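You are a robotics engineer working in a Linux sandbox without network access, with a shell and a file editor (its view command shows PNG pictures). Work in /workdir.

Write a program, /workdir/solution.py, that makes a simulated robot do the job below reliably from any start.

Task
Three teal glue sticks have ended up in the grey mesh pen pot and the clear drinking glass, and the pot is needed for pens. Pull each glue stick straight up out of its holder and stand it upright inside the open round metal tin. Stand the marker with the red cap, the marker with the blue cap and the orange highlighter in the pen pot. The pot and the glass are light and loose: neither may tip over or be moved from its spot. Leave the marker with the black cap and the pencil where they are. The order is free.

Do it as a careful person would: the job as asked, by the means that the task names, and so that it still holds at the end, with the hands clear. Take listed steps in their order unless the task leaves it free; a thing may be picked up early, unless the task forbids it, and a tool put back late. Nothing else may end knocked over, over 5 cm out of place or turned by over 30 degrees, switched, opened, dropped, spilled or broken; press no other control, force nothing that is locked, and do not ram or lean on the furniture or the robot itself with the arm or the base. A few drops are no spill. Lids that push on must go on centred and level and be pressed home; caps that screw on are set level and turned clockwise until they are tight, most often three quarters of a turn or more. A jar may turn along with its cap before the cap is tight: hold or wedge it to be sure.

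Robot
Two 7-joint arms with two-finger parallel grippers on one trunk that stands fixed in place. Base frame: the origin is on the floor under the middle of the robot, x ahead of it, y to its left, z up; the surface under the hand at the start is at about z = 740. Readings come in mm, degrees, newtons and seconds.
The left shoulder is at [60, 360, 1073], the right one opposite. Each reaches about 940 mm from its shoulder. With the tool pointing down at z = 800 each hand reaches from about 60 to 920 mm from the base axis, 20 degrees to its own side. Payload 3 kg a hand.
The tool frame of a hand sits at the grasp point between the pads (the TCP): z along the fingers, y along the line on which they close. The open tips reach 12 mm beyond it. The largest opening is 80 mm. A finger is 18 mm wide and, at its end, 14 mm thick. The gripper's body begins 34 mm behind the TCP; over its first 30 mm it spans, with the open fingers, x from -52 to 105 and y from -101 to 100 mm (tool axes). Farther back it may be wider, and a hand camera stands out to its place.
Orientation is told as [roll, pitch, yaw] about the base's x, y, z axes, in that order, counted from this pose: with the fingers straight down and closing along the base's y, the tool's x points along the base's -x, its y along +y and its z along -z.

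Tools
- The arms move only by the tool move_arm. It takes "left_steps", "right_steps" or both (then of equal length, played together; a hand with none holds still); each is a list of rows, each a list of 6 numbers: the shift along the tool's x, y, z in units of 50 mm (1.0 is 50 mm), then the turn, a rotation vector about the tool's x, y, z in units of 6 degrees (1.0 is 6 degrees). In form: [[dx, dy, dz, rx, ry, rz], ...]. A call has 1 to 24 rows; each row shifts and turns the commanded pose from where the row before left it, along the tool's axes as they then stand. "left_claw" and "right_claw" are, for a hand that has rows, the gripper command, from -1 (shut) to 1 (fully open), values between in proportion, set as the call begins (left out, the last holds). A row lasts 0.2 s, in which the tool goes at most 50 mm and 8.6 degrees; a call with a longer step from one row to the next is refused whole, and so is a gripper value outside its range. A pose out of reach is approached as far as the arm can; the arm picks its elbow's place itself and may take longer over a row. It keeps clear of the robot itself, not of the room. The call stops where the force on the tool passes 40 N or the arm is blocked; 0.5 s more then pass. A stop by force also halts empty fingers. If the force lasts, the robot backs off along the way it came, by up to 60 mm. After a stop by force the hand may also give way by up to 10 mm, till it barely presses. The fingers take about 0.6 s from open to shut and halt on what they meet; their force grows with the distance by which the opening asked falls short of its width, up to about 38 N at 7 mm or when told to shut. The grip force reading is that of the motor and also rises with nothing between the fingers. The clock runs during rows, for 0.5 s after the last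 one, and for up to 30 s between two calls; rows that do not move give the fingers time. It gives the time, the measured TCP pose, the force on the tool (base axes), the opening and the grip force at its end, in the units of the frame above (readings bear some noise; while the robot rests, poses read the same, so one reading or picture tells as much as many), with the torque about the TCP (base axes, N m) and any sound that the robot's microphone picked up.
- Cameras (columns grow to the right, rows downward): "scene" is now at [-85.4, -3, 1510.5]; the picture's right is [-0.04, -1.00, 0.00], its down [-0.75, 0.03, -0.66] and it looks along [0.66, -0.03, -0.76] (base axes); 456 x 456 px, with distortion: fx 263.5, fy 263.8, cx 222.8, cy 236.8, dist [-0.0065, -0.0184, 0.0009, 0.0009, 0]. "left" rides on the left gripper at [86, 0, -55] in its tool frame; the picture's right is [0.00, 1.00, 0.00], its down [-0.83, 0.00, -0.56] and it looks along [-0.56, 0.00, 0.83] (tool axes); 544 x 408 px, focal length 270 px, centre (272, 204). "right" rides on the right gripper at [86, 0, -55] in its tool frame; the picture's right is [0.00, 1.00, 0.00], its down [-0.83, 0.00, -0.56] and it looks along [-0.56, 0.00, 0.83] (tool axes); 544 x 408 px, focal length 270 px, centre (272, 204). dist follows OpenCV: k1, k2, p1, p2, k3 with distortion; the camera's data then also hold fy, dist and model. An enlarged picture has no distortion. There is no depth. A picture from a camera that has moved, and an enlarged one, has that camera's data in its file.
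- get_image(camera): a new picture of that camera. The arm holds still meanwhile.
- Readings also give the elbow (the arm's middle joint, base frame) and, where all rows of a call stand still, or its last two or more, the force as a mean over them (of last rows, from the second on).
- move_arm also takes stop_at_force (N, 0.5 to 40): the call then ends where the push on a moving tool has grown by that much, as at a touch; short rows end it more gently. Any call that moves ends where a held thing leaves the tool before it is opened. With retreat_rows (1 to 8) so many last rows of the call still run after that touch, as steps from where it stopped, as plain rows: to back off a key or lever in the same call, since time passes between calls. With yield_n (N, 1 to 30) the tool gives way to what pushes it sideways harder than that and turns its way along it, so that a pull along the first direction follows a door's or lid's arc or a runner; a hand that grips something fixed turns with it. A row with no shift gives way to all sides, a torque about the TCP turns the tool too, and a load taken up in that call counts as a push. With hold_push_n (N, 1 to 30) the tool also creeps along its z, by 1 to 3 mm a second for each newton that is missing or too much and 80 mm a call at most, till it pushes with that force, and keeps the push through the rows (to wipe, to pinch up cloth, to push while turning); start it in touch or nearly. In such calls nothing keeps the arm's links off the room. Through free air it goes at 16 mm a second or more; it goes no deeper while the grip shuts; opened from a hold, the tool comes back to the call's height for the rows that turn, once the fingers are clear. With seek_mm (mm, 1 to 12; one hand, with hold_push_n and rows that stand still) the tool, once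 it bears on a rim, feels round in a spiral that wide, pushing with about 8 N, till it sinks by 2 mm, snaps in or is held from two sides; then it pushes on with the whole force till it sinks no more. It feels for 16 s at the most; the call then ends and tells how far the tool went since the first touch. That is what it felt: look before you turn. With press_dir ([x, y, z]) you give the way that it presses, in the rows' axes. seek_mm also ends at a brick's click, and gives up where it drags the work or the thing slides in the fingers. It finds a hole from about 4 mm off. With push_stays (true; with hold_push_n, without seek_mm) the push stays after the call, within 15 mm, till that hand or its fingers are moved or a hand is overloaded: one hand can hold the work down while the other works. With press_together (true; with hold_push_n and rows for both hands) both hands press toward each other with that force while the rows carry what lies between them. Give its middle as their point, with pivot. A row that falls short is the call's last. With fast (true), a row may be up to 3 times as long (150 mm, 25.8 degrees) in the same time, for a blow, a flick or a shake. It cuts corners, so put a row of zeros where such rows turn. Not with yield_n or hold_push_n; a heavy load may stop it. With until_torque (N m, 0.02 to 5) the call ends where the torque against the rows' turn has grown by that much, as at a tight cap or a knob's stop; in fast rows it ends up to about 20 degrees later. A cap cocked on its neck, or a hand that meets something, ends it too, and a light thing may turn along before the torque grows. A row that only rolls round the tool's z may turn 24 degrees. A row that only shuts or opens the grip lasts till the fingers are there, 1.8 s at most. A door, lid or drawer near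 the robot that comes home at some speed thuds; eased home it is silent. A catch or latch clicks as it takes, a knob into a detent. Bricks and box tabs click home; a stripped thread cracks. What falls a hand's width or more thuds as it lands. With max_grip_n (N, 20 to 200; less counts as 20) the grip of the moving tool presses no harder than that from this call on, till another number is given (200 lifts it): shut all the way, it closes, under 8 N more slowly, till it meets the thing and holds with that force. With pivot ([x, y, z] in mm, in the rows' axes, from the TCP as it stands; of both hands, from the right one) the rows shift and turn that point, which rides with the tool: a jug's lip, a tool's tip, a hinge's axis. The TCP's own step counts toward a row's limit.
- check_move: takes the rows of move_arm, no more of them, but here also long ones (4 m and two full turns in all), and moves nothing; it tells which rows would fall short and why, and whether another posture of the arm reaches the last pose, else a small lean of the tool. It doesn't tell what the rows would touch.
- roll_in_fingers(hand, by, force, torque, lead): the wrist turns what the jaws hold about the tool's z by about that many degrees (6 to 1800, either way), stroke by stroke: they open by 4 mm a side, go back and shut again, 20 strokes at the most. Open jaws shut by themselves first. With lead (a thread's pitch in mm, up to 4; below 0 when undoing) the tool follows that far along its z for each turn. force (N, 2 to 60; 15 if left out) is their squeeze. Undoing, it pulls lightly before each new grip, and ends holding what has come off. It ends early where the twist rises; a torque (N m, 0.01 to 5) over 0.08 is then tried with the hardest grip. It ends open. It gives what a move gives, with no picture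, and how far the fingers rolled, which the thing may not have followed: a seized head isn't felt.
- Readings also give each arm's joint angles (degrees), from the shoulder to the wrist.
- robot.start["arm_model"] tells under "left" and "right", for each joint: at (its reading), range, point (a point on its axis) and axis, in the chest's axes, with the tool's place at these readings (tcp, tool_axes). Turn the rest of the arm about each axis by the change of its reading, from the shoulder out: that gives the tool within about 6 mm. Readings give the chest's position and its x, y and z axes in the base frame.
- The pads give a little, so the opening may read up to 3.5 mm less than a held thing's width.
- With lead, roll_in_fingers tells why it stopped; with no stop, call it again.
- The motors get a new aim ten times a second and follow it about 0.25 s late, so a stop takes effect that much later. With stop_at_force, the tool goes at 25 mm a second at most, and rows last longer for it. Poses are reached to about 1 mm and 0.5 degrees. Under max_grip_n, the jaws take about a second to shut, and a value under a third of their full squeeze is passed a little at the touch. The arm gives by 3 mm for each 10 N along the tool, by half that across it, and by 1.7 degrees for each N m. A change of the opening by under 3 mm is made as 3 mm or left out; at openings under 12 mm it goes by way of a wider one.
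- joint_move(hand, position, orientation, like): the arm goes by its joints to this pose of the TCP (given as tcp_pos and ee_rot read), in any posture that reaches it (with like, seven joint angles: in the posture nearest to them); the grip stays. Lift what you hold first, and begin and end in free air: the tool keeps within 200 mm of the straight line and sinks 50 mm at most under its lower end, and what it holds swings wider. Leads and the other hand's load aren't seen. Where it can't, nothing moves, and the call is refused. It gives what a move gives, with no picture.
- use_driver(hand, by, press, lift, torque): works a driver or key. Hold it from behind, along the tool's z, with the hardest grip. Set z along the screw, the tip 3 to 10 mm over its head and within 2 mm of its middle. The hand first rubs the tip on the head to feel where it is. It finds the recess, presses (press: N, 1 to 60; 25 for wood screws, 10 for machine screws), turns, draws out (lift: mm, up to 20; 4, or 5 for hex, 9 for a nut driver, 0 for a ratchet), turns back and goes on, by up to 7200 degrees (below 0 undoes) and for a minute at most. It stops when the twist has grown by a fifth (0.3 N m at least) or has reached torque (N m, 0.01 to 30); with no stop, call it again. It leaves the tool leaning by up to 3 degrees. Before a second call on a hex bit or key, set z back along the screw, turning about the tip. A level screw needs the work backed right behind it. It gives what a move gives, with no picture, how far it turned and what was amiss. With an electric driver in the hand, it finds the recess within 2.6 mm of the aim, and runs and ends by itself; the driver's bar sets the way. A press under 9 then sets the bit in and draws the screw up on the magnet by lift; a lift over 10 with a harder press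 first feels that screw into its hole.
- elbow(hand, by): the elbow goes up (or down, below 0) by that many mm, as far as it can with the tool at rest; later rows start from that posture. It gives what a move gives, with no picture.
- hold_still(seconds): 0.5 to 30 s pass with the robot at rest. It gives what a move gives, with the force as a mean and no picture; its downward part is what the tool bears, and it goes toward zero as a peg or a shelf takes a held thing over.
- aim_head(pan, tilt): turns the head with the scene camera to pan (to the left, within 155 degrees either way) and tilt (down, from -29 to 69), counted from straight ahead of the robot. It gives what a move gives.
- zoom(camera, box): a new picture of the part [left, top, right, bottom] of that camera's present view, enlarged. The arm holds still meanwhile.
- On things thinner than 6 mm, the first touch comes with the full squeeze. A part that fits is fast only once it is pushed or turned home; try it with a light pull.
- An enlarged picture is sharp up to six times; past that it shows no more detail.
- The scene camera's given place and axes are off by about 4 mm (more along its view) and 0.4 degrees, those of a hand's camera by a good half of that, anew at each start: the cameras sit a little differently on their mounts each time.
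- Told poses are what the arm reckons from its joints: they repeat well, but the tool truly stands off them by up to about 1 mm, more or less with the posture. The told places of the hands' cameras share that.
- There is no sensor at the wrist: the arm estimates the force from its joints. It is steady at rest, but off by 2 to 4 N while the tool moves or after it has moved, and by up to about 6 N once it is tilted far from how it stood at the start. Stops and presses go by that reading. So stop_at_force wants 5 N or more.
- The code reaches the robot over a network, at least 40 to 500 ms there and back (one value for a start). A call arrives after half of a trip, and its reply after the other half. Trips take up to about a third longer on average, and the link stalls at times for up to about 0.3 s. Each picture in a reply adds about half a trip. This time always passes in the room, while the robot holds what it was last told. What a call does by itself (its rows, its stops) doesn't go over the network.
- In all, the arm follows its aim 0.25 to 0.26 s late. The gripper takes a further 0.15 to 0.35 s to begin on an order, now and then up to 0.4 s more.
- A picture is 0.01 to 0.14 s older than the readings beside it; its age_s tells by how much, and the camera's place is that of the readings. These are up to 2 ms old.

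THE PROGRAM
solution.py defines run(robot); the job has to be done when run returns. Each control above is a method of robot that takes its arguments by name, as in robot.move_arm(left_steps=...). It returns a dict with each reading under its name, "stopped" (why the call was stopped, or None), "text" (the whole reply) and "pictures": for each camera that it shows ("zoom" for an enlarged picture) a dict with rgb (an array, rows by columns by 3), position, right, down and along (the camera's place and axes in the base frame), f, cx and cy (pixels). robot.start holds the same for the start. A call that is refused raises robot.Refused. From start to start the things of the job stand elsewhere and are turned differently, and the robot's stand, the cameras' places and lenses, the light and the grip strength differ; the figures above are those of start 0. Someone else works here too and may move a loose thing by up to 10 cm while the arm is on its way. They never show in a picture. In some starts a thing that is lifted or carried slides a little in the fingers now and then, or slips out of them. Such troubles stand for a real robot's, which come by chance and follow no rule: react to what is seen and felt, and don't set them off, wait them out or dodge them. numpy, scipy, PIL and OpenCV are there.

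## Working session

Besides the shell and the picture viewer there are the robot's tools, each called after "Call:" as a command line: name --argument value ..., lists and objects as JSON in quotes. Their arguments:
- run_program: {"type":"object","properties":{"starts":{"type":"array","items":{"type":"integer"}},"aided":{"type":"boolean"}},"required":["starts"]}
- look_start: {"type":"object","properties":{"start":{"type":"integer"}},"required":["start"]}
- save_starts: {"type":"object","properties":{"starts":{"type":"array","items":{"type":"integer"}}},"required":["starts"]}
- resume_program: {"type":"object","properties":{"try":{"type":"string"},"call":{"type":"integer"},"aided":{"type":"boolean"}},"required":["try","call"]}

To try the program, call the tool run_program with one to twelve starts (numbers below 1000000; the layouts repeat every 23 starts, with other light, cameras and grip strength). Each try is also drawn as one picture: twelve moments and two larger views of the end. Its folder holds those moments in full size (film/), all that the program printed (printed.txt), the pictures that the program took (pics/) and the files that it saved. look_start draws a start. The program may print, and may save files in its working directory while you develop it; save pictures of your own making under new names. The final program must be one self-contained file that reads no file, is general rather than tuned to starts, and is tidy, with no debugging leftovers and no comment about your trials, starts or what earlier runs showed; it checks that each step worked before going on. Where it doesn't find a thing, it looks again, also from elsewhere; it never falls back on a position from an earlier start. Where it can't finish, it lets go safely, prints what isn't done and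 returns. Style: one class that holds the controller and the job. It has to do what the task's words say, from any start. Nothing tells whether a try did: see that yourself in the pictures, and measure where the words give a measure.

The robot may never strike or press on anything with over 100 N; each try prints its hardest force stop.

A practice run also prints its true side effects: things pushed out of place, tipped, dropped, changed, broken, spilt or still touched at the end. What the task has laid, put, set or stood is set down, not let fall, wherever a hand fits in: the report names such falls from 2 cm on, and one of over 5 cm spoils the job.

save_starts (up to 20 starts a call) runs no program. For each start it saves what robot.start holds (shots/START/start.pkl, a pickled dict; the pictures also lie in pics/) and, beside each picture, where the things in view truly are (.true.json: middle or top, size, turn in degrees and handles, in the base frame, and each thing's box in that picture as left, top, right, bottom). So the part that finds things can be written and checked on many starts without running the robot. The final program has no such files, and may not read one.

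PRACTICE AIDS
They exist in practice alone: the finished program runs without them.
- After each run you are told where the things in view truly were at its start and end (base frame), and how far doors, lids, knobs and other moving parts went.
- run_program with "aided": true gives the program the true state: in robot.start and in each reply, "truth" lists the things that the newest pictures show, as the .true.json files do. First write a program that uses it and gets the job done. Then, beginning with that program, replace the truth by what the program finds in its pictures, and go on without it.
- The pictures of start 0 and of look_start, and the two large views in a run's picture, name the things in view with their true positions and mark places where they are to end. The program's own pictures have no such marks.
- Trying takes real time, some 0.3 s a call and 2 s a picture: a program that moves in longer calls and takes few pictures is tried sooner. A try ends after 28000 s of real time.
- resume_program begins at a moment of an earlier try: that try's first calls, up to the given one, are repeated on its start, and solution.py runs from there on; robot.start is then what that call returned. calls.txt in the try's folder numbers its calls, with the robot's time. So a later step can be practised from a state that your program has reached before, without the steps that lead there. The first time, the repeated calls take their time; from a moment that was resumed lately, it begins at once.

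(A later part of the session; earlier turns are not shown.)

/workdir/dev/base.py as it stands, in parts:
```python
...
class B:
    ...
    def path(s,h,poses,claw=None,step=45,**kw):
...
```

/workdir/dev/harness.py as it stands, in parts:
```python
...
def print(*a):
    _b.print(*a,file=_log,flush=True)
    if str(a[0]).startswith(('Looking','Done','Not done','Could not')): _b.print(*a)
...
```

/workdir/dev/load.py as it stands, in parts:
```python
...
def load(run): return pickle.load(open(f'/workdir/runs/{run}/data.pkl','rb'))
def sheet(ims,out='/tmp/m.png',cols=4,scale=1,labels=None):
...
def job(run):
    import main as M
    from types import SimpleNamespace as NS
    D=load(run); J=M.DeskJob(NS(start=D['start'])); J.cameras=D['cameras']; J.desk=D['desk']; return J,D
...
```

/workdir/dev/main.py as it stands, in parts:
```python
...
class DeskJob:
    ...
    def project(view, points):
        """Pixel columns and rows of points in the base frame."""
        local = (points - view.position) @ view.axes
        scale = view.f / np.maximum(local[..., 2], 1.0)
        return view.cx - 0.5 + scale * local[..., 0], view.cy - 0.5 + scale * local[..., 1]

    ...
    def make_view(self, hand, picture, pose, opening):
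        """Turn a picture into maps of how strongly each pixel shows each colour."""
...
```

```bash
cd /workdir/runs; awk '/^#161/,/^#200/' 022_start62/log.txt | head -60 | cut -c1-220; grep -n "#16[0-9]\|#17[0-9]" 022_start62/log.txt | head; sed -n 160,175p 022_start62/calls.txt | cut -c1-200
```

```text
#161 t302    lowered off [0.3, -0.3, -0.3] q [33, 56, 17, 71, -18, 56, 3]
#163 t305 inspect right tin (-55, 55)
     tin [607.9, -200.6] q0.66 d1.3 e [-0.1, -1.6]
       ? tin glue[641.0, -200.0, 792.0] el90 az0 q0.44 e[-0.4, -0.5, 0.5] t0/-70
       ? tin glue[591.0, -171.0, 792.0] el90 az0 q0.42 e[-1.0, -0.4, 0.5] t0/-48
     plan ('right', [610.5, -7.7, 755.9], 'yaw 132 pitch 30 open 48.6 gap 3.6 cost 9.0', (1, 30), None, '') 0.0s
#169 t316 FETCH glue[634.0, -34.0, 752.0] el0 az132 q0.83 e[0.3, -2.0, -0.7] t90/42
      #171 t326 right [613.7, -4.1, 841.9] F [1.5, 0.3, 4.6] stopped in row 8 (right hand): the force on the tool passed  
Looking again: the right hand fell short: stopped in row 8 (right hand): the force on the tool passed its limit at 42 N (the readings are from after the stop); the commanded pose is now the measured one.
#173 t330 SURVEY
       ? None glue[634.0, -34.0, 752.0] el0 az132 q0.86 e[0.2, -2.2, -0.7] t90/42
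       ? None red [521.0, -28.0, 749.0] el0 az-89 q0.72 e[0.5, -0.8, -0.3] t0/-89
       ? None blue[649.0, 399.0, 749.0] el0 az-178 q0.79 e[0.3, -1.2, -0.3] t0/-178
       ? None high[610.0, 109.0, 748.0] el0 az28 q0.66 e[-1.0, -1.2, 0.3] t0/29
#184 t347 inspect right glass (-55, 55)
     glass [679.8, -350.4] q0.71 d1.3 e [-0.2, -0.4]
#189 t362 inspect right tin (-55, 55)
     tin [608.8, -200.2] q0.65 d0.4 e [0.8, -1.2]
       ? tin glue[641.0, -201.0, 792.0] el90 az0 q0.45 e[-0.4, -0.5, 0.5] t0/-70
       ? tin glue[591.0, -171.0, 792.0] el90 az0 q0.41 e[-0.9, -0.4, 0.5] t0/-48
#193 t368 inspect right pot (-55, 55)
     pot [694.5, 2.6] q0.71 d2.0 e [-0.5, -0.4]
     STOCK [('glue', None, [-60.0, -37.0], 0, 132), ('red ', None, [-173.0, -30.0], 0, -89), ('blue', None, [-45.0, 396.0], 0, -178), ('high', None, [-84.0, 106.0], 0, 28)] missing []
     plan ('right', [607.1, -4.1, 755.9], 'yaw 132 pitch 30 open 48.6 gap 8.5 cost 5.9', (1, 30), None, '') 0.0s
#198 t376 FETCH glue[634.0, -34.0, 752.0] el0 az132 q0.86 e[0.2, -2.2, -0.7] t90/42
     refit glue[634.0, -32.0, 752.0] el0 az132 q0.85 e[-0.1, 0.2, -0.7] t90/42
     plan ('right', [607.0, -1.5, 755.9], 'yaw 132 pitch 30 open 48.6 gap 7.6 cost 6.5', (1, 30), None, '') 0.0s
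#207 t394    lowered off [0.2, -0.6, 0.5] q [12, 53, 31, 96, -72, 58, -47]
#209 t398 DELIVER w 23.9
     plan ('right', [589.1, -231.4, 832.4], 'yaw 40 pitch -60 open 31.6 gap 16.8 cost 1.7', '', '', 'tin') 0.1s
      #212 t405 right [591.4, -208.1, 941.0] F [0.3, 1.5, 2.4]  ['heard: thud']
Looking again: TEST DROP glue stick row 24/34 at [591.0, -208.0, 941.0].
      #216 joint_move right [-51, -32, 41, 137, 22, 69, -22] -> [-14, -24, 9, 138, 4, 65, -7]
#216 t414 SURVEY
       ? None red [521.0, -27.0, 749.0] el0 az-89 q0.74 e[0.4, -0.1, -0.3] t0/-89
       ? None blue[649.0, 399.0, 749.0] el0 az-178 q0.84 e[-0.5, -1.2, -0.3] t0/-178
       ? None high[609.0, 109.0, 748.0] el0 az29 q0.74 e[-1.8, -0.8, 0.3] t0/29
#224 t424 inspect right glass (-55, 55)
     glass [680.0, -350.9] q0.68 d0.9 e [-0.0, -0.9]
#229 t438 inspect right tin (-55, 55)
     tin [607.9, -200.7] q0.64 d0.8 e [-0.1, -1.7]
       ? tin glue[597.0, -148.0, 792.0] el61 az77 q0.54 e[0.2, -1.2, -0.7] t28/-42
       ? tin glue[611.0, -238.0, 756.0] el0 az-12 q0.43 e[0.8, -0.7, 0.3] t90/-102
       ? tin glue[641.0, -200.0, 792.0] el90 az0 q0.39 e[-0.2, -0.4, 0.5] t0/-70
#233 t445 inspect right pot (-55, 55)
     pot [694.5, 2.5] q0.71 d1.4 e [-0.5, -0.5]
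     STOCK [('red ', None, [-173.0, -30.0], 0, -89), ('blue', None, [-46.0, 396.0], 0, -178), ('high', None, [-85.0, 107.0], 0, 29), ('glue', 'tin', [-97.0, -151.0], 61, 77), ('glue', 'tin', [-84.0, -240.0], 0, -12)] mis
     plan ('right', [520.5, 21.4, 755.9], 'yaw 91 pitch 30 open 41.4 gap 12.0 cost 1.7', (-1, 30), None, '') 0.0s
#238 t454 FETCH red [521.0, -27.0, 749.0] el0 az-89 q0.74 e[0.4, -0.1, -0.3] t0/-89
     refit red [522.0, -26.0, 749.0] el0 az-89 q0.77 e[1.1, 0.5, -0.3] t0/-89
     plan ('right', [521.3, 22.0, 755.9], 'yaw 91 pitch 30 open 41.4 gap 12.0 cost 1.8', (-1, 30), None, '') 0.0s
#248 t472    lowered off [0.0, -0.0, -0.1] q [24, 52, 25, 93, -44, 70, -20]
#250 t475 DELIVER w 16.1
     plan ('right', [686.6, -24.0, 860.0], 'yaw 100 pitch -60 open 24.4 gap 6.4 cost 0.9', '', '', 'pot') 0.0s
     held red [685.0, -18.0, 954.0] el-90 az55 e[1.4, 1.0, 0.7] t90/25 fit [0.4, 0.1, 0.0, -1.8, -1.7] q2.13 moved 0.8 -> red [685.0, -18.0, 954.0] el-90 az-66 e[1.3, 0.9, 0.7] t90/25
     plan ('right', [686.6, -24.0, 860.1], 'yaw 100 pitch -60 open 24.4 gap 6.4 cost 0.9', '', '', 'pot') 0.0s
      #261 t498 right [686.9, -24.4, 860.4] F [1.9, 1.9, 2.4] stopped in row 9 (right hand): the force on the tool changed 
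#261 t498    lowered off [0.3, -0.4, 0.3] q [-31, 73, 63, 95, 3, 38, -98]
#263 t502 inspect right pot (-55, 55)
     pot [694.6, 2.6] q0.66 d0.1 e [-0.4, -0.4]
89:      #161 t302 left [590.9, -171.3, 827.3] F [-1.3, -0.3, 0.5] stopped in row 9 (left hand): the force on the tool changed  
90:#161 t302    lowered off [0.3, -0.3, -0.3] q [33, 56, 17, 71, -18, 56, 3]
91:#163 t305 inspect right tin (-55, 55)
96:#169 t316 FETCH glue[634.0, -34.0, 752.0] el0 az132 q0.83 e[0.3, -2.0, -0.7] t90/42
97:      #171 t326 right [613.7, -4.1, 841.9] F [1.5, 0.3, 4.6] stopped in row 8 (right hand): the force on the tool passed  
99:#173 t330 SURVEY
160 299.1 s move_arm
161 301.6 s move_arm
162 302.9 s move_arm
163 305.2 s move_arm
164 309.4 s move_arm
165 312.1 s move_arm
166 312.3 s zoom
167 315.7 s move_arm
168 315.9 s zoom
169 317.6 s check_move
170 323.1 s move_arm
171 325.7 s move_arm
172 327.3 s move_arm
173 329.8 s move_arm
174 335.2 s move_arm
175 336.3 s move_arm
```

```bash
cd /workdir/runs; for s in 51; do echo "=== $s"; grep -E "STOCK|Looking|Not done|Done|Could|passed|heard" 022_start$s/log.txt | cut -c1-250 | head -70; done
```

```text
=== 51
     STOCK [('red ', None, [-139.0, 31.0], 0, -124), ('blue', None, [-78.0, 416.0], 0, -90), ('high', None, [-131.0, 218.0], 0, -99), ('glue', 'glass', [-11.0, -350.0], 90, 0), ('glue', 'pot', [14.0, 0.0], 90, 0), ('glue', 'pot', [-16.0, 1.0], 90, 0)
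Looking again: TEST DROP glue stick row 2/10 at [712.0, -142.0, 961.0].
     STOCK [('red ', None, [-140.0, 31.0], 0, -123), ('blue', None, [-78.0, 416.0], 0, -90), ('high', None, [-131.0, 219.0], 0, -99), ('glue', 'glass', [-11.0, -349.0], 90, 0), ('glue', 'tin', [-89.0, -127.0], -3, -45), ('glue', 'pot', [14.0, 1.0], 9
      #113 t191 right [682.9, -275.5, 960.1] F [1.8, 0.9, -1.1]  ['heard: thud']
Looking again: TEST DROP glue stick row 8/17 at [683.0, -276.0, 960.0].
     STOCK [('glue', None, [-100.0, -291.0], 0, -137), ('red ', None, [-143.0, 27.0], 0, -124), ('blue', None, [-78.0, 417.0], 0, -91), ('high', None, [-131.0, 219.0], 0, -98), ('glue', 'tin', [-89.0, -127.0], -4, -44)] missing []
Looking again: the red marker is not where it was.
     STOCK [('blue', None, [-78.0, 417.0], 0, -90), ('high', None, [-131.0, 219.0], 0, -99), ('glue', 'tin', [-87.0, -127.0], 0, -46), ('red ', None, [-68.0, 14.0], -3, -104)] missing []
Looking again: TEST DROP red marker row 27/44 at [702.0, -31.0, 920.0].
     STOCK [('blue', None, [-78.0, 416.0], 0, -90), ('high', None, [-131.0, 218.0], 0, -99), ('glue', 'tin', [-87.0, -127.0], 0, -46), ('red ', None, [-86.0, 13.0], -2, 64)] missing []
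Looking again: the red marker was drawn into the open.
     STOCK [('blue', None, [-82.0, 421.0], 0, -90), ('high', None, [-135.0, 223.0], 0, -99), ('glue', 'tin', [-93.0, -123.0], -3, -44), ('red ', None, [-86.0, 27.0], 0, 64)] missing []
Looking again: TEST DROP highlighter row 19/25 at [756.0, -29.0, 1021.0].
     STOCK [('blue', None, [-81.0, 421.0], 0, -90), ('glue', 'tin', [-91.0, -124.0], 0, -46), ('high', None, [31.0, 150.0], 0, 71)] missing []
Looking again: TEST DROP blue marker row 39/50 at [722.0, -4.0, 974.0].
     STOCK [('blue', None, [25.0, 52.0], 4, 151), ('glue', 'tin', [-93.0, -124.0], -4, -43)] missing []
Looking again: the tin is not where it was.
     STOCK [('glue', 'tin', [-92.0, -124.0], -6, -43), ('blue', None, [27.0, 53.0], 3, 151)] missing []
Looking again: the right hand cannot get at the glue stick.
     STOCK [('blue', None, [27.0, 53.0], 4, 151), ('glue', 'tin', [-90.0, -122.0], 0, -46)] missing []
      #654 t1195 right [732.0, 16.8, 846.6] F [-2.0, 1.3, 4.4] stopped in row 9 (right hand): the force on the tool passed  
Looking again: the right hand fell short: stopped in row 9 (right hand): the force on the tool passed its limit at 40 N (the readings are from after the stop); the commanded pose is now the measured one.
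     STOCK [('glue', 'tin', [-92.0, -122.0], 0, -46), ('blue', None, [25.0, 54.0], 3, 150)] missing []
      #705 t1293 right [732.9, 20.9, 843.9] F [-1.4, 1.1, 4.5] stopped in row 9 (right hand): the force on the tool passed  
Looking again: the right hand fell short: stopped in row 9 (right hand): the force on the tool passed its limit at 50 N (the readings are from after the stop); the commanded pose is now the measured one.
     STOCK [('blue', None, [24.0, 53.0], 4, 151), ('glue', 'tin', [-93.0, -122.0], 0, -46)] missing []
     STOCK [('glue', 'tin', [-94.0, -124.0], -6, -43)] missing []
Looking again: the tin is not where it was.
     STOCK [('glue', 'tin', [-94.0, -124.0], 0, -46)] missing []
     STOCK [('glue', 'tin', [-103.0, -171.0], 58, 102), ('glue', 'tin', [-93.0, -122.0], 0, -44)] missing []
Looking again: TEST DROP glue stick row 8/17 at [642.0, -211.0, 970.0].
     STOCK [('glue', 'tin', [-125.0, -148.0], 2, 99), ('glue', 'tin', [-86.0, -115.0], -3, -45)] missing []
Looking again: the tin is not where it was.
     STOCK [('glue', 'tin', [-125.0, -148.0], 2, 100), ('glue', 'tin', [-86.0, -114.0], 3, -46)] missing []
Looking again: the tin is not where it was.
     STOCK [('glue', 'tin', [-125.0, -148.0], 2, 100), ('glue', 'tin', [-86.0, -115.0], -3, -45)] missing []
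Looking again: the right hand cannot get at the glue stick.
     STOCK [('glue', 'tin', [-126.0, -148.0], 3, 98), ('glue', 'tin', [-87.0, -114.0], 5, -48)] missing []
     STOCK [('glue', 'tin', [-125.0, -148.0], 2, 100), ('glue', 'tin', [-86.0, -114.0], 2, -46)] missing []
Looking again: the tin is not where it was.
     STOCK [('glue', 'tin', [-86.0, -114.0], 5, -48), ('glue', 'tin', [-126.0, -149.0], 3, 98)] missing []
Not done: glue stick not stood in the tin; glue stick not stood in the tin.
```

```bash
cd /workdir/dev; cat > /tmp/l.py <<'E'
import sys; sys.path.insert(0,'/workdir/dev')
from load import *
D=load(sys.argv[1]); a,b=int(sys.argv[2]),int(sys.argv[3])
for l in D['log']:
    if a<=l[0]<=b: print(l[0],'t%.1f'%l[1],l[2],l[3],l[4],'w',l[5],'F',l[6],l[7],(l[8] or '')[:40],l[9])
E
python3 /tmp/l.py 022_start62 163 174; python3 /tmp/l.py 022_start51 648 656;python3 /tmp/l.py 022_start51 700 707; grep -B6 "#654 \|#705 " ../runs/022_start51/log.txt | cut -c1-200
```

```text
163 t305.2 left [590.9, -170.8, 935.2] [-0.3, 0.7, -49.9] w 32.0 F [0.5, -0.6, -0.6] [32, 47, 19, 70, -15, 66, 2]  [286.0, 185.1, 1230.2]
164 t309.4 left [480.5, 391.4, 1099.1] [-0.2, 0.0, -0.2] w 32.0 F [-0.7, -0.1, -1.4] [-1, -23, -3, 138, -1, 65, -4]  [11.0, 363.0, 1396.0]
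165 t312.1 right [596.1, -284.4, 964.1] [-0.3, 0.5, 27.7] w 79.8 F [-0.1, -0.4, -0.9] [2, 7, 6, 127, -2, 47, -18]  [179.1, -346.7, 1376.9]
167 t315.7 right [595.7, -115.5, 963.2] [-0.5, 0.2, -27.2] w 79.8 F [-0.3, -0.3, 0.4] [16, 14, 9, 116, -3, 50, 54]  [207.8, -304.0, 1359.0]
170 t323.1 right [608.0, -30.5, 938.1] [0.5, 0.2, 132.0] w 79.8 F [0.5, -0.6, 2.1] [3, 28, 31, 105, -18, 53, -90]  [266.9, -306.0, 1320.0]
171 t325.7 right [613.7, -4.1, 841.9] [-3.6, 30.9, 130.0] w 79.8 F [1.5, 0.3, 4.6] [25, 38, 16, 102, -56, 51, -54] stopped in row 8 (right hand): the force [284.0, -233.0, 1274.0]
172 t327.3 left [480.1, 390.7, 1098.9] [-0.2, 0.0, -0.3] w 80.0 F [-1.8, 0.3, -1.2] [-1, -23, -3, 139, -1, 65, -4]  [11.0, 363.0, 1396.0]
173 t329.8 right [614.7, -3.6, 965.0] [1.1, 30.8, 130.7] w 79.8 F [1.0, -2.0, 0.5] [23, 28, 20, 99, -45, 65, -66]  [249.0, -249.0, 1315.0]
174 t335.2 right [509.5, -312.0, 1075.8] [-0.2, 0.9, -0.1] w 79.8 F [0.6, 0.0, 0.0] [-10, -17, 15, 135, 5, 62, 2]  [49.9, -336.2, 1399.0]
649 t1182.3 right [740.2, -10.8, 966.2] [0.0, 0.1, -27.6] w 79.5 F [-0.8, 1.9, -1.8] [5, 54, 39, 62, -32, 74, 68]  [347.1, -284.1, 1208.9]
651 t1187.2 right [481.2, -391.7, 1102.6] [-0.1, -0.1, 0.0] w 79.5 F [0.7, 3.0, -1.5] [-43, -28, 34, 138, 17, 67, -18]  [25.0, -263.9, 1383.0]
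653 t1192.9 right [680.6, -64.1, 993.4] [0.4, 0.0, 150.7] w 79.5 F [-0.3, 0.5, -0.8] [-14, 40, 51, 88, -33, 68, -107]  [311.0, -355.1, 1282.0]
654 t1195.2 right [732.0, 16.8, 846.6] [0.7, 30.2, 150.8] w 79.5 F [-2.0, 1.3, 4.4] [12, 56, 31, 77, -68, 56, -80] stopped in row 9 (right hand): the force [346.0, -255.0, 1191.9]
655 t1197.7 right [730.7, 16.3, 964.1] [-0.6, 30.1, 150.7] w 79.5 F [-1.2, 1.1, -1.5] [10, 45, 35, 79, -61, 61, -87]  [320.1, -269.0, 1247.9]
656 t1203.1 right [554.8, -269.7, 1056.4] [0.4, -0.4, 21.8] w 79.5 F [-0.2, 1.0, -0.5] [-30, -9, 39, 129, 7, 58, -17]  [99.1, -323.1, 1395.0]
700 t1280.9 right [717.5, -57.4, 963.1] [-0.2, -0.1, -0.3] w 79.5 F [-0.2, 1.7, -1.2] [-1, 43, 35, 79, -26, 66, 38]  [325.0, -315.1, 1259.1]
702 t1284.4 right [479.7, -391.5, 1101.1] [-0.3, 0.1, -0.2] w 79.5 F [-0.2, 2.0, -0.7] [-33, -26, 26, 138, 12, 66, -14]  [18.0, -291.1, 1390.0]
704 t1290.2 right [680.6, -62.9, 991.2] [0.4, 0.0, 150.2] w 79.5 F [-0.1, 1.8, -1.0] [-8, 36, 43, 89, -27, 66, -110]  [302.0, -338.0, 1291.0]
705 t1292.6 right [732.9, 20.9, 843.9] [1.9, 31.4, 150.8] w 79.5 F [-1.4, 1.1, 4.5] [19, 55, 22, 75, -61, 54, -82] stopped in row 9 (right hand): the force [335.9, -231.9, 1193.1]
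706 t1295.0 right [732.8, 19.1, 963.7] [-0.8, 31.1, 150.4] w 79.5 F [0.2, 1.3, -0.4] [16, 43, 25, 79, -55, 57, -88]  [310.0, -252.0, 1253.0]
707 t1300.5 right [556.3, -270.1, 1054.0] [0.5, -0.5, 21.3] w 79.5 F [0.8, 1.9, -2.0] [-19, -7, 28, 129, 5, 57, -15]  [102.0, -332.9, 1396.1]
     pot [744.8, -56.1] q0.52 d2.1 e [1.8, -1.1]
       ? pot red [738.0, -73.0, 812.0] el90 az0 q0.54 e[-0.6, 1.4, 0.5] t90/103
       ? pot high[768.0, -46.0, 805.0] el90 az0 q0.74 e[0.4, 1.1, 0.0] t90/105
     STOCK [('blue', None, [27.0, 53.0], 4, 151), ('glue', 'tin', [-90.0, -122.0], 0, -46)] missing []
     plan ('right', [729.2, 20.2, 755.9], 'yaw 151 pitch 30 open 23.4 gap 0.2 cost 25.4', (1, 30), None, '') 0.0s
#652 t1187 FETCH blue[771.0, -3.0, 753.0] el4 az151 q0.56 e[-0.5, -4.3, 5.1] t54/151
      #654 t1195 right [732.0, 16.8, 846.6] F [-2.0, 1.3, 4.4] stopped in row 9 (right hand): the force on the tool passed  
--
     tin [664.9, -196.3] q0.63 d0.2 e [0.9, 0.7]
#697 t1276 inspect right pot (0, 75)
     pot [746.8, -56.2] q0.52 d1.1 e [1.8, -0.2]
     STOCK [('glue', 'tin', [-92.0, -122.0], 0, -46), ('blue', None, [25.0, 54.0], 3, 150)] missing []
     plan ('right', [729.7, 21.3, 755.9], 'yaw 150 pitch 30 open 23.4 gap 0.4 cost 25.5', (1, 30), None, '') 0.0s
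#703 t1284 FETCH blue[772.0, -3.0, 752.0] el3 az150 q0.59 e[-0.1, -3.6, 4.4] t54/151
      #705 t1293 right [732.9, 20.9, 843.9] F [-1.4, 1.1, 4.5] stopped in row 9 (right hand): the force on the tool passed  
```

```bash
cd /workdir/dev; cat slips.py; python3 slips.py 016 017 018 019 2>&1 | tail -70
```

```text
import re,glob,sys,numpy as np
for f in sorted(sum((glob.glob(f'/workdir/runs/{p}_start*/log.txt') for p in sys.argv[1:]),[])):
    L=open(f).read().split('\n'); last=None
    for i,l in enumerate(L):
        m=re.search(r'FETCH (\w+) ?(\[[^]]*\]) el(-?\d+)',l)
        if m: last=m; t0=None
        m=re.match(r'#\d+ t(\d+)    lowered',l)
        if m and t0 is None if last else False: t0=int(m[1])
        if 'held thing left' in l and l.startswith('      #'):
            m=re.search(r't(\d+) \w+ (\[[^]]*\])',l); p=np.array(eval(m[2])); c=np.array(eval(last[2])); n=last[1]
            found=[]
            for k in L[i+1:]:
                if 'FETCH' in k or 'END' in k:
                    if k.find('FETCH '+n)>0: found=[k[k.find('FETCH')+6:][:44]]
                    break
                if re.search(r'\? \w+ '+n,k) and float(re.search(r'q([\d.]+)',k)[1])>.4: found.append(k.strip()[2:50])
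            print(f.split('/')[-2][:11].ljust(11),n.ljust(4),c.astype(int),'dt',int(m[1])-t0,'tcp',p.astype(int),'->',found[-1:] )
017_start11 red  [578 241 749] dt 4 tcp [619 264 873] -> ['red [625.0, 260.0, 749.0] el0 az-141 q0.64 e']
017_start11 high [646 445 748] dt 4 tcp [678 409 925] -> ['high[638.0, 454.0, 748.0] el0 az-49 q0.81 e[']
017_start11 high [638 454 748] dt 8 tcp [ 635  261 1011] -> ['high[633.0, 293.0, 748.0] el0 az-29 q0.71 e[']
017_start12 red  [567 137 749] dt 3 tcp [557 181 849] -> ['red [563.0, 138.0, 749.0] el0 az-77 q0.74 e[']
017_start12 red  [563 138 749] dt 2 tcp [551 183 814] -> ['red [564.0, 140.0, 749.0] el0 az-76 q0.70 e[']
017_start12 blue [694 188 749] dt 3 tcp [682 193 814] -> ['blue[691.0, 190.0, 749.0] el0 az154 q0.65 e[']
017_start12 blue [691 190 749] dt 3 tcp [679 194 822] -> ['blue[688.0, 193.0, 749.0] el0 az154 q0.77 e[']
017_start12 blue [680 281 749] dt 8 tcp [ 652  115 1016] -> ['blue[721.0, 134.0, 749.0] el0 az-2 q0.62 e[-']
017_start12 blue [721 134 749] dt 548 tcp [695 239 969] -> []
017_start13 red  [552  89 749] dt 14 tcp [667  97 987] -> ['None red [682.0, 104.0, 751.0] el2 az173 q0.73 e']
017_start17 glue [675 -51 792] dt 3 tcp [680 -50 913] -> ['glue[676.0, -56.0, 792.0] el90 az0 q0.66 e[0']
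017_start17 glue [676 -56 792] dt 2 tcp [682 -54 891] -> ['glue[676.0, -56.0, 792.0] el90 az0 q0.67 e[1']
017_start17 glue [ 680 -400  800] dt 3 tcp [ 677 -399  895] -> ['glue[680.0, -400.0, 800.0] el90 az0 q0.73 e[']
017_start17 blue [705 348 749] dt 6 tcp [ 682  305 1008] -> ['blue[705.0, 344.0, 749.0] el0 az63 q0.76 e[-']
017_start22 red  [620  75 749] dt 15 tcp [ 479 -388 1100] -> ['red [634.0, 42.0, 749.0] el0 az-90 q0.62 e[1']
017_start22 red  [634  42 749] dt 13 tcp [710 -22 986] -> ['red [677.0, 8.0, 797.0] el-50 az137 q0.61 e[']
017_start22 blue [687 169 753] dt 3 tcp [726 139 813] -> ['blue[688.0, 170.0, 751.0] el2 az-41 q0.69 e[']
017_start22 high [640 278 748] dt 3 tcp [686 259 833] -> ['high[642.0, 271.0, 748.0] el0 az-24 q0.71 e[']
017_start22 high [642 271 748] dt 7 tcp [ 698  100 1011] -> ['high[650.0, 130.0, 748.0] el0 az-13 q0.73 e[']
017_start3  glue [625   0 792] dt 3 tcp [629   0 927] -> ['glue[625.0, 4.0, 792.0] el90 az0 q0.67 e[-0.']
017_start5  blue [663 368 749] dt 4 tcp [663 415 925] -> ['blue[664.0, 369.0, 749.0] el0 az-87 q0.78 e[']
017_start5  blue [681  40 749] dt 14 tcp [ 677  105 1015] -> ['blue[685.0, 124.0, 749.0] el0 az41 q0.70 e[-']
017_start5  blue [683  41 749] dt 14 tcp [ 676  105 1016] -> ['blue[715.0, 128.0, 749.0] el0 az52 q0.73 e[-']
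017_start8  high [505 184 748] dt 5 tcp [457 192 955] -> []
018_start35 glue [704  49 792] dt 3 tcp [700  50 938] -> ['glue[708.0, 37.0, 792.0] el90 az0 q0.84 e[0.']
018_start36 high [680 348 748] dt 7 tcp [695 177 830] -> ['high[668.0, 225.0, 748.0] el0 az-42 q0.76 e[']
018_start36 high [666 172 748] dt 2 tcp [612 176 790] -> ['high[665.0, 171.0, 748.0] el0 az-4 q0.81 e[1']
018_start36 high [597 238 748] dt 21 tcp [675  76 919] -> ['high[678.0, 69.0, 805.0] el90 az0 q0.64 e[0.']
018_start36 high [678  69 805] dt 3 tcp [675  69 951] -> ['high[679.0, 68.0, 805.0] el90 az0 q0.65 e[0.']
019_start48 blue [674 318 749] dt 6 tcp [710 227 835] -> ['blue[688.0, 281.0, 749.0] el0 az-49 q0.69 e[']
019_start48 blue [688 281 749] dt 6 tcp [721 135 862] -> ['blue[715.0, 179.0, 749.0] el0 az-58 q0.67 e[']
019_start49 blue [664 371 749] dt 4 tcp [701 341 899] -> ['None blue[798.0, 402.0, 749.0] el0 az109 q0.65 e']
019_start52 blue [728 273 749] dt 3 tcp [749 231 790] -> ['blue[729.0, 272.0, 749.0] el0 az117 q0.66 e[']
019_start52 high [675 395 748] dt 7 tcp [696 226 830] -> ['high[665.0, 262.0, 748.0] el0 az-13 q0.71 e[']
019_start55 glue [ 680 -401  800] dt 3 tcp [ 679 -401  897] -> ['glue[680.0, -400.0, 800.0] el90 az0 q0.70 e[']
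019_start55 high [619 250 748] dt 2 tcp [649 211 789] -> ['high[620.0, 251.0, 748.0] el0 az-51 q0.70 e[']
019_start55 blue [703 165 749] dt 8 tcp [ 680  -14 1010] -> ['blue[657.0, 70.0, 749.0] el0 az-53 q0.72 e[1']
019_start55 blue [657  70 749] dt 3 tcp [648  80 861] -> ['blue[657.0, 68.0, 749.0] el0 az-53 q0.76 e[1']
019_start55 blue [657  68 749] dt 4 tcp [627 106 847] -> ['blue[658.0, 68.0, 749.0] el0 az-52 q0.68 e[1']
019_start55 blue [658  68 749] dt 8 tcp [599  81 899] -> ['blue[635.0, 71.0, 749.0] el0 az-1 q0.75 e[0.']
019_start55 blue [635  71 749] dt 14 tcp [609 160 801] -> ['blue[623.0, 158.0, 749.0] el0 az0 q0.79 e[1.']
```

```bash
cd /workdir/runs; grep -B8 -m2 "the tin is not where" 022_start51/log.txt | cut -c1-200; echo; for s in 57 61; do echo "=== $s"; grep -E "STOCK|Looking|Not done|Done|Could|passed|heard" 022_start$s/log.txt | cut -c1-220 | head -24; done
```

```text
     pot [745.9, -54.7] q0.52 d5.5 e [2.9, 0.3]
       ? pot red [738.0, -73.0, 812.0] el90 az0 q0.54 e[-0.6, 1.2, 0.5] t90/103
       ? pot high[769.0, -46.0, 805.0] el90 az0 q0.82 e[0.6, 0.9, 0.0] t90/105
     STOCK [('blue', None, [25.0, 52.0], 4, 151), ('glue', 'tin', [-93.0, -124.0], -4, -43)] missing []
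     plan None 0.0s
     plan ('right', [632.5, -158.7, 786.3], 'yaw 77 pitch 0 open 0.0 gap 0.3 cost 62.0', None, array([ 18.13915512, -17.20380921,  -0.        ]), '') 0.0s
#571 t1031 FETCH glue[653.0, -178.0, 760.0] el-4 az-43 q0.36 e[2.1, -0.3, 2.9] t90/-134
     weak tin [665.3, -194.2] 0.41
Looking again: the tin is not where it was.
--
       ? pot red [741.0, -73.0, 812.0] el90 az0 q0.50 e[-1.2, 0.7, 0.5] t90/104
       ? pot blue[731.0, -42.0, 812.0] el90 az0 q0.51 e[1.2, 0.8, 0.5] t90/170
       ? pot high[771.0, -46.0, 805.0] el90 az0 q0.71 e[0.8, 0.9, 0.0] t90/105
     STOCK [('glue', 'tin', [-94.0, -124.0], -6, -43)] missing []
     plan None 0.0s
     plan ('right', [633.0, -159.5, 788.7], 'yaw 77 pitch 0 open 0.0 gap 1.9 cost 61.8', None, array([ 18.21336715, -17.12522283,  -0.        ]), '') 0.0s
#787 t1454 FETCH glue[654.0, -179.0, 761.0] el-6 az-43 q0.37 e[2.7, -0.9, 4.4] t90/-134
     weak tin [664.7, -194.4] 0.40
Looking again: the tin is not where it was.

=== 57
     STOCK [('red ', None, [-62.0, 192.0], 0, -152), ('blue', None, [63.0, 245.0], 0, -90), ('high', None, [7.0, 397.0], 0, -49), ('glue', 'glass', [-10.0, -350.0], 90, 0), ('glue', 'pot', [-14.0, -0.0], 90, 0), ('glue',
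      #39 t87 left [605.0, -47.7, 949.1] F [-0.3, 0.4, 0.7]  ['heard: thud']
Looking again: TEST DROP glue stick row 3/12 at [605.0, -48.0, 949.0].
     STOCK [('glue', None, [-68.0, -16.0], 0, 129), ('red ', None, [-62.0, 192.0], 0, -152), ('blue', None, [63.0, 245.0], 0, -90), ('high', None, [7.0, 398.0], 0, -49), ('glue', 'glass', [-10.0, -350.0], 90, 0), ('glue'
Looking again: TEST DROP glue stick row 5/14 at [566.0, -148.0, 979.0].
     STOCK [('glue', None, [-68.0, -16.0], 0, 129), ('red ', None, [-61.0, 192.0], 0, -152), ('blue', None, [63.0, 245.0], 0, -90), ('high', None, [7.0, 397.0], 0, -49), ('glue', 'tin', [-114.0, -157.0], 0, 133), ('glue'
Looking again: the glue stick met something on its way down.
     STOCK [('red ', None, [-61.0, 193.0], 0, -152), ('blue', None, [64.0, 246.0], 0, -90), ('high', None, [8.0, 398.0], 0, -49), ('glue', 'tin', [-95.0, -121.0], 4, -148)] missing ['glue stick']
Looking again: the glue stick met something on its way down.
Looking again: it found no way there; nothing moved.
Looking again: it found no way there; nothing moved.
Looking again: it found no way there; nothing moved.
Looking again: it found no way there; nothing moved.
Looking again: it found no way there; nothing moved.
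Looking again: it found no way there; nothing moved.
Looking again: it found no way there; nothing moved.
Looking again: it found no way there; nothing moved.
Looking again: it found no way there; nothing moved.
Looking again: it found no way there; nothing moved.
Looking again: it found no way there; nothing moved.
Looking again: it found no way there; nothing moved.
Looking again: it found no way there; nothing moved.
Looking again: it found no way there; nothing moved.
Looking again: it found no way there; nothing moved.
=== 61
     STOCK [('red ', None, [-71.0, 17.0], -2, 94), ('blue', None, [-63.0, 376.0], 0, 113), ('high', None, [-127.0, 346.0], 0, 97), ('glue', 'glass', [-10.0, -350.0], 90, 0), ('glue', 'pot', [14.0, -1.0], 90, 0), ('glue',
      #38 t66 right [663.0, -99.0, 955.8] F [-0.9, 0.6, -1.5]  ['heard: thud']
Looking again: TEST DROP glue stick row 4/13 at [663.0, -99.0, 956.0].
     STOCK [('glue', None, [78.0, -71.0], -5, -32), ('red ', None, [-70.0, 16.0], 0, 96), ('blue', None, [-63.0, 375.0], 0, 113), ('high', None, [-127.0, 346.0], 0, 96), ('glue', 'glass', [-10.0, -350.0], 90, 0), ('glue'
Looking again: TEST DROP glue stick row 1/12 at [647.0, -271.0, 970.0].
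     STOCK [('glue', None, [79.0, -71.0], -5, -32), ('red ', None, [-70.0, 18.0], -2, 94), ('blue', None, [-61.0, 377.0], 0, 113), ('high', None, [-127.0, 348.0], 0, 96), ('glue', 'glass', [-16.0, -335.0], 90, 0)] missin
Looking again: the glue stick was put on the desk for a better grip.
     STOCK [('glue', None, [-96.0, 160.0], 2, -180), ('red ', None, [-71.0, 17.0], -2, 94), ('blue', None, [-63.0, 376.0], 0, 113), ('high', None, [-127.0, 347.0], 0, 96)] missing []
Looking again: TEST DROP glue stick row 23/40 at [602.0, -118.0, 929.0].
     STOCK [('red ', None, [-70.0, 16.0], 0, 96), ('blue', None, [-62.0, 375.0], 0, 113), ('high', None, [-127.0, 347.0], 0, 96), ('glue', 'tin', [-96.0, -195.0], 0, -91), ('glue', 'tin', [-84.0, -140.0], 46, 128)] missi
Looking again: the red marker left the fingers.
     STOCK [('red ', None, [-72.0, 20.0], -2, 95), ('blue', None, [-62.0, 377.0], 0, 113), ('high', None, [-127.0, 347.0], 0, 96), ('glue', 'tin', [-96.0, -195.0], 0, -91), ('glue', 'tin', [-85.0, -140.0], 47, 128)] miss
      #371 t652 left [710.7, 10.1, 1020.8] F [1.3, -0.8, 0.8]  ['heard: thud']
Looking again: TEST DROP highlighter row 21/26 at [711.0, 10.0, 1021.0].
     STOCK [('blue', None, [-62.0, 375.0], 0, 113), ('high', None, [46.0, 161.0], 0, -106), ('glue', 'tin', [-96.0, -194.0], 0, -91), ('glue', 'tin', [-72.0, -120.0], 42, 176)] missing []
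Looking again: the blue marker left the fingers.
     STOCK [('blue', None, [-60.0, 376.0], 0, 112), ('high', None, [47.0, 162.0], 0, -106), ('glue', 'tin', [-97.0, -194.0], 2, -91), ('glue', 'tin', [-84.0, -140.0], 46, 127)] missing []
Looking again: the right hand cannot get at the glue stick.
     STOCK [('glue', 'tin', [-96.0, -194.0], 0, -91), ('glue', 'tin', [-84.0, -140.0], 46, 126)] missing []
Looking again: the tin is not where it was.
     STOCK [('glue', 'tin', [-85.0, -140.0], 45, 126), ('glue', 'tin', [-96.0, -195.0], 0, -91)] missing []
Looking again: the tin is not where it was.
     STOCK [('glue', 'tin', [-96.0, -195.0], 0, -91), ('glue', 'tin', [-84.0, -140.0], 45, 126)] missing []
Looking again: the tin is not where it was.
```

```bash
cd /workdir/dev; cat > /tmp/v.py <<'E'
import sys; sys.path.insert(0,'/workdir/dev')
from load import *
import main as M
ims=[];lab=[]
for run,pos in (('022_start46',(747,-301,752)),('022_start53',(748,-145,752))):
    J,D=job(run)
    S=[d for d in D['shots'] if d['tag']=='survey'][-12:]
    for d in S:
        v=J.make_view(d['hand'],d['pic'],d['pose'],d['w'])
        u,w=J.project(v,np.array(pos,float))
        if 30<u<514 and 0<w<408:
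            im=np.pad(d['pic']['rgb'],((60,60),(60,60),(0,0)))[int(w):int(w)+120,int(u):int(u)+120]
            ims.append(cv2.resize(im,(240,240),interpolation=cv2.INTER_CUBIC)); lab.append(f"{run[-2:]} {np.round(d['pose'][0]).astype(int)}")
    print([ (t['name'],t.get('centre'),t.get('tilt'),t.get('yaw')) for d in S[1:3] for t in d['truth'] if t['name'] in('glue stick','cable tin','tumbler')])
sheet(ims,cols=6,labels=lab)
E
python3 /tmp/v.py; grep "? None glue" ../runs/022_start46/log.txt | tail -4; grep "? None glue" ../runs/022_start53/log.txt | tail -4
```

```text
[('glue stick', [641.0, -205.0, 792.0], 0, -145.0), ('glue stick', [702.0, -223.0, 792.0], 0, -80.0), ('glue stick', [747.0, -301.0, 753.0], 90, -39.0), ('tumbler', [730.0, -400.0, 786.0], 0, -90.0), ('cable tin', [670.0, -223.0, 775.0], 0, -158.0), ('glue stick', [641.0, -205.0, 792.0], 0, -145.0), ('glue stick', [702.0, -223.0, 792.0], 0, -80.0), ('glue stick', [747.0, -301.0, 753.0], 90, -39.0), ('tumbler', [730.0, -400.0, 786.0], 0, -90.0), ('cable tin', [670.0, -223.0, 775.0], 0, -158.0)]
[('glue stick', [748.0, -145.0, 753.0], 90, -149.0), ('glue stick', [685.0, -194.0, 792.0], 0, -80.0), ('glue stick', [635.0, -165.0, 792.0], 0, -65.0), ('tumbler', [730.0, -350.0, 786.0], 0, -90.0), ('cable tin', [650.0, -193.0, 775.0], 0, 107.0), ('glue stick', [748.0, -145.0, 753.0], 90, -149.0), ('glue stick', [685.0, -194.0, 792.0], 0, -80.0), ('glue stick', [635.0, -165.0, 792.0], 0, -65.0), ('tumbler', [730.0, -350.0, 786.0], 0, -90.0), ('cable tin', [650.0, -193.0, 775.0], 0, 107.0)]
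       ? None glue[626.0, 15.0, 752.0] el0 az45 q0.73 e[0.9, 0.5, -0.7] t90/136
       ? None glue[646.0, 82.0, 752.0] el0 az-134 q0.78 e[1.2, 0.7, -0.7] t90/-45
       ? None glue[671.0, 61.0, 752.0] el0 az-136 q0.77 e[1.7, 0.7, -0.7] t90/134
       ? None glue[649.0, 77.0, 752.0] el0 az-134 q0.76 e[1.5, 0.3, -0.7] t90/135
       ? None glue[752.0, -149.0, 752.0] el0 az-60 q0.39 e[4.3, -3.6, -0.7] t90/-149
       ? None glue[751.0, -147.0, 752.0] el0 az-60 q0.43 e[2.6, -1.5, -0.7] t90/-149
       ? None glue[752.0, -148.0, 752.0] el0 az-59 q0.38 e[3.7, -2.7, -0.7] t90/-149
       ? None glue[752.0, -148.0, 752.0] el0 az-60 q0.39 e[3.9, -3.1, -0.7] t90/-149
```

View /tmp/m.png

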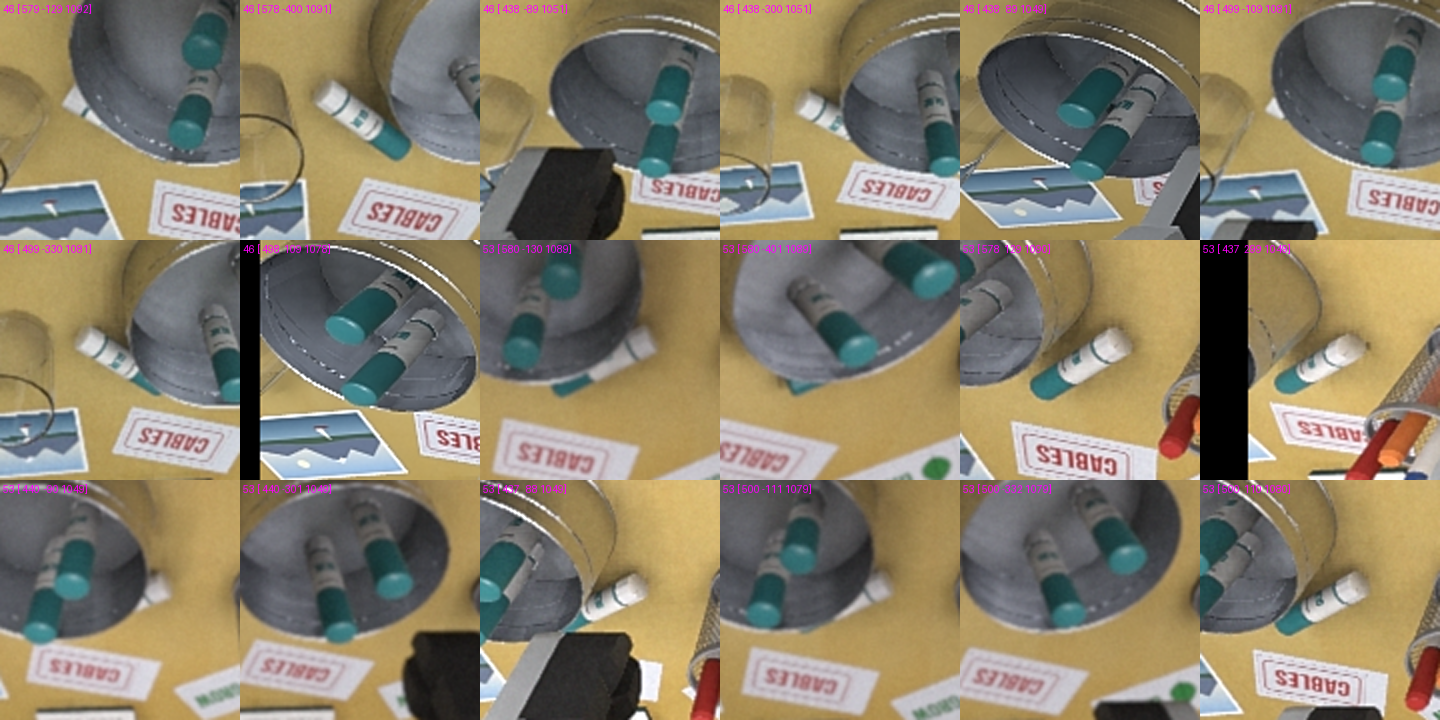

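```bash
cd /workdir/runs; grep -B12 -m1 "did not close" 022_start50/log.txt | cut -c1-200; grep "tin red" 022_start50/log.txt | head -12; echo; grep -B9 -A3 -m2 "met something" 022_start57/log.txt | cut -c1-200 | tail -32; python3 /tmp/l.py 022_start57 150 230 | tail -8
```

```text
#322 t557 inspect right pot (-55, 55)
     pot [690.6, 1.0] q0.62 d2.5 e [0.6, 1.0]
       ? pot high[682.0, -17.0, 805.0] el-90 az0 q0.58 e[0.0, 0.6, 0.0] t90/-113
     STOCK [('blue', None, [3.0, 103.0], 0, 101), ('glue', 'tin', [-64.0, -151.0], 4, -94), ('red ', 'tin', [-38.0, -80.0], 47, 142)] missing []
     plan None 0.0s
     plan None 0.0s
     plan ('left', [626.2, -58.4, 843.8], 'yaw -38 pitch -0 open 27.4 gap 5.0 cost 7.0', ('top', 2), None, '') 0.0s
#328 t570 FETCH red [652.0, -79.0, 799.0] el47 az142 q0.28 e[-11.7, 24.3, -20.7] t90/127
     tin [625.2, -143.2] q0.56 d1.3 e [-0.8, 0.8]
     refit red [653.0, -79.0, 799.0] el46 az142 q0.36 e[-11.1, 23.8, -21.1] t90/127
     plan ('left', [626.4, -58.8, 843.0], 'yaw -38 pitch -0 open 27.4 gap 5.0 cost 7.1', ('top', 2), None, '') 0.0s
#338 t589    lowered off [0.2, -0.1, 0.3] q [34, 43, 3, 89, -3, 48, 1]
Looking again: the fingers did not close on the red marker.
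       ? tin red [625.0, -74.0, 812.0] el80 az112 q0.17
       ? tin red [662.0, -116.0, 811.0] el-72 az94 q0.18 e[-1.5, -12.5, -9.1] t90/127
       ? tin red [652.0, -79.0, 799.0] el47 az142 q0.28 e[-11.7, 24.3, -20.7] t90/127
       ? tin red [623.0, -73.0, 812.0] el80 az116 q0.17
       ? tin red [644.0, -79.0, 802.0] el51 az121 q0.24 e[-19.6, 24.3, -18.3] t90/127
       ? tin red [622.0, -73.0, 812.0] el80 az112 q0.18
       ? tin red [645.0, -79.0, 801.0] el50 az121 q0.24 e[-19.2, 24.2, -18.6] t90/127
       ? tin red [680.0, -100.0, 812.0] el-90 az0 q0.17 e[16.2, 3.1, -8.5] t90/127
       ? tin red [645.0, -79.0, 801.0] el50 az121 q0.23 e[-19.2, 24.0, -18.7] t90/127
       ? tin red [652.0, -78.0, 799.0] el47 az142 q0.29 e[-12.1, 24.6, -20.7] t90/127
       ? tin red [681.0, -100.0, 812.0] el-90 az0 q0.17 e[16.6, 2.9, -8.5] t90/127
       ? tin red [645.0, -79.0, 802.0] el50 az121 q0.24 e[-19.5, 24.3, -18.5] t90/127

#147 t328    lowered off [0.3, 0.0, 0.0] q [24, 52, 27, 94, -64, 60, -42]
#149 t333 DELIVER w 23.7
     plan None 0.0s
     plan ('right', [744.9, -415.1, 755.9], 'yaw 45 pitch 30 open 31.6 gap 17.5 cost 26.0', '', '', None) 0.1s
     held glue[721.0, -440.0, 796.0] el0 az45 e[0.9, 1.0, 0.1] t90/135 fit [1.4, -0.4, 0.0, -3.2, 1.5] q1.70 moved 2.0 -> glue[721.0, -440.0, 797.0] el-1 az45 e[0.6, 0.8, 1.1] t90/135
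     plan None 0.0s
     plan ('right', [745.1, -414.9, 755.9], 'yaw 45 pitch 29 open 31.6 gap 17.3 cost 26.1', '', '', None) 0.0s
      #163 t365 right [746.9, -414.1, 763.5] F [-0.8, -2.3, 1.2] stopped in row 4 (right hand): the force on the tool changed 
#163 t365    lowered off [1.8, 0.8, 7.6] q [-6, 63, 12, 64, -31, 77, -31]
Looking again: the glue stick met something on its way down.
#164 t369 SURVEY
       ? None glue[965.0, -140.0, 752.0] el0 az86 q0.40
       ? None red [578.0, 242.0, 749.0] el0 az-152 q0.76 e[1.5, -1.2, -0.3] t0/-151
--
     pot [638.3, 49.2] q0.56 d1.4 e [-1.7, -0.8]
     STOCK [('red ', None, [-61.0, 193.0], 0, -152), ('blue', None, [64.0, 246.0], 0, -90), ('high', None, [8.0, 398.0], 0, -49), ('glue', 'tin', [-95.0, -121.0], 4, -148)] missing ['glue stick']
#231 t522 DELIVER w 23.7
     plan ('right', [546.2, -129.2, 828.0], 'yaw 70 pitch -61 open 31.6 gap 12.9 cost 10.4', '', '', 'tin') 0.0s
     held glue[547.0, -125.0, 906.0] el90 az-27 e[-0.7, -0.2, 0.2] t2/-163 fit [-0.1, -0.1, 0.1, -1.1, 0.7] q1.93 moved 0.1 -> glue[547.0, -125.0, 906.0] el90 az-29 e[-0.7, -0.1, -0.2] t2/-163
     plan ('right', [546.2, -129.1, 828.2], 'yaw 70 pitch -61 open 31.6 gap 13.0 cost 10.2', '', '', 'tin') 0.0s
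      #243 t551 right [547.0, -128.8, 852.8] F [0.2, -0.4, 2.6] stopped in row 6 (right hand): the force on the tool changed 
      #244 t552 right [546.2, -128.8, 852.7] F [-1.2, -1.5, 4.9] stopped in row 4 (right hand): the force on the tool changed 
#244 t552    lowered off [0.0, 0.3, 24.5] q [-60, 73, 71, 144, 17, -11, -106]
Looking again: the glue stick met something on its way down.
      #246 joint_move left [25, -28, -36, 140, 13, 64, -96] -> [-13, -24, 8, 138, 4, 65, -7]
Looking again: it found no way there; nothing moved.
Looking again: it found no way there; nothing moved.
217 t496.4 left [440.3, 88.6, 1049.5] [0.2, -0.4, 0.1] w 79.8 F [0.9, -2.4, -1.6] [19, -13, 16, 136, 4, 56, 33]  [58.9, 337.0, 1399.0]
219 t500.9 left [479.2, 389.8, 1099.9] [0.2, -0.4, 0.0] w 79.8 F [0.2, -0.2, 0.8] [4, -24, -8, 139, -4, 64, -1]  [7.1, 374.9, 1394.9]
220 t504.6 right [672.6, -227.1, 982.4] [0.1, 0.1, -39.8] w 23.7 F [0.0, -2.4, -0.6] [-5, 20, 19, 107, -8, 55, 57]  [241.1, -350.0, 1344.9]
222 t507.8 right [595.7, -263.6, 982.1] [-0.1, 0.0, -12.8] w 23.7 F [-0.6, 1.3, -1.1] [-11, 6, 22, 126, -3, 49, 25]  [172.9, -351.0, 1379.0]
224 t512.0 right [488.7, -59.6, 982.8] [0.1, 0.0, -12.4] w 23.7 F [-1.5, -0.4, -0.7] [3, 3, 32, 130, -2, 48, 49]  [142.0, -312.2, 1385.0]
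226 t515.1 right [588.5, -5.9, 982.0] [0.0, -0.1, -39.9] w 23.7 F [-0.6, -1.0, 0.1] [8, 23, 29, 105, -13, 56, 82]  [241.1, -294.9, 1336.9]
228 t518.9 right [608.4, 85.5, 982.5] [-0.3, 0.0, -12.5] w 23.7 F [-2.6, 0.0, -1.5] [15, 37, 31, 84, -20, 65, 63]  [286.0, -254.0, 1284.0]
230 t522.0 right [663.1, 105.2, 982.0] [-0.3, 0.1, -39.9] w 23.7 F [-1.0, -1.6, -1.3] [23, 48, 24, 62, -18, 73, 85]  [309.1, -216.0, 1227.0]
```

```bash
cd /workdir/runs; grep -B7 -A6 -m1 "no room" 022_start61/log.txt | cut -c1-200; tail -12 022_start61/log.txt | cut -c1-200
```

```text
     tin [611.7, -177.0] q0.68 d0.8 e [-0.3, 1.0]
     refit glue[607.0, -142.0, 785.0] el42 az125 q0.38 e[2.3, -2.5, -2.6] t44/-38
     plan ('right', [600.2, -132.3, 809.4], 'yaw -55 pitch -0 open 34.6 gap 5.0 cost 22.3', ('top', 2), None, '') 0.0s
#666 t1250    lowered off [0.4, -0.3, 0.2] q [36, 31, -12, 119, 12, 32, 70]
#668 t1253 DELIVER w 23.5
     plan None 0.0s
     plan None 0.0s
Looking again: there is no room to put the glue stick down.
#669 t1255 SURVEY
#678 t1270 inspect right glass (-55, 55)
     glass [680.6, -349.6] q0.61 d0.7 e [0.6, 0.4]
#683 t1285 inspect right tin (-55, 55)
     tin [611.1, -177.4] q0.65 d0.5 e [-0.9, 0.6]
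       ? tin glue[645.0, -177.0, 792.0] el90 az0 q0.47 e[0.9, 1.2, 0.5] t0/-70
#983 t1843 inspect right glass (-80, -25)
     glass [680.6, -349.5] q0.71 d0.3 e [0.6, 0.5]
#988 t1850 inspect right tin (-80, -25)
     tin [611.1, -176.9] q0.68 d1.1 e [-0.9, 1.1]
#992 t1855 inspect right pot (-80, -25)
     pot [689.7, -0.1] q0.51 d0.3 e [-0.3, 0.9]
       ? None glue[908.0, -191.0, 752.0] el0 az-73 q0.37
     STOCK [('glue', 'tin', [-96.0, -193.0], 0, -91)] missing ['glue stick']
     plan None 0.0s
     plan None 0.0s
Not done: glue stick not seen; glue stick not stood in the tin.
#997 t1866 END lowest elbow [378.0, -293.2, 1104.9]
```

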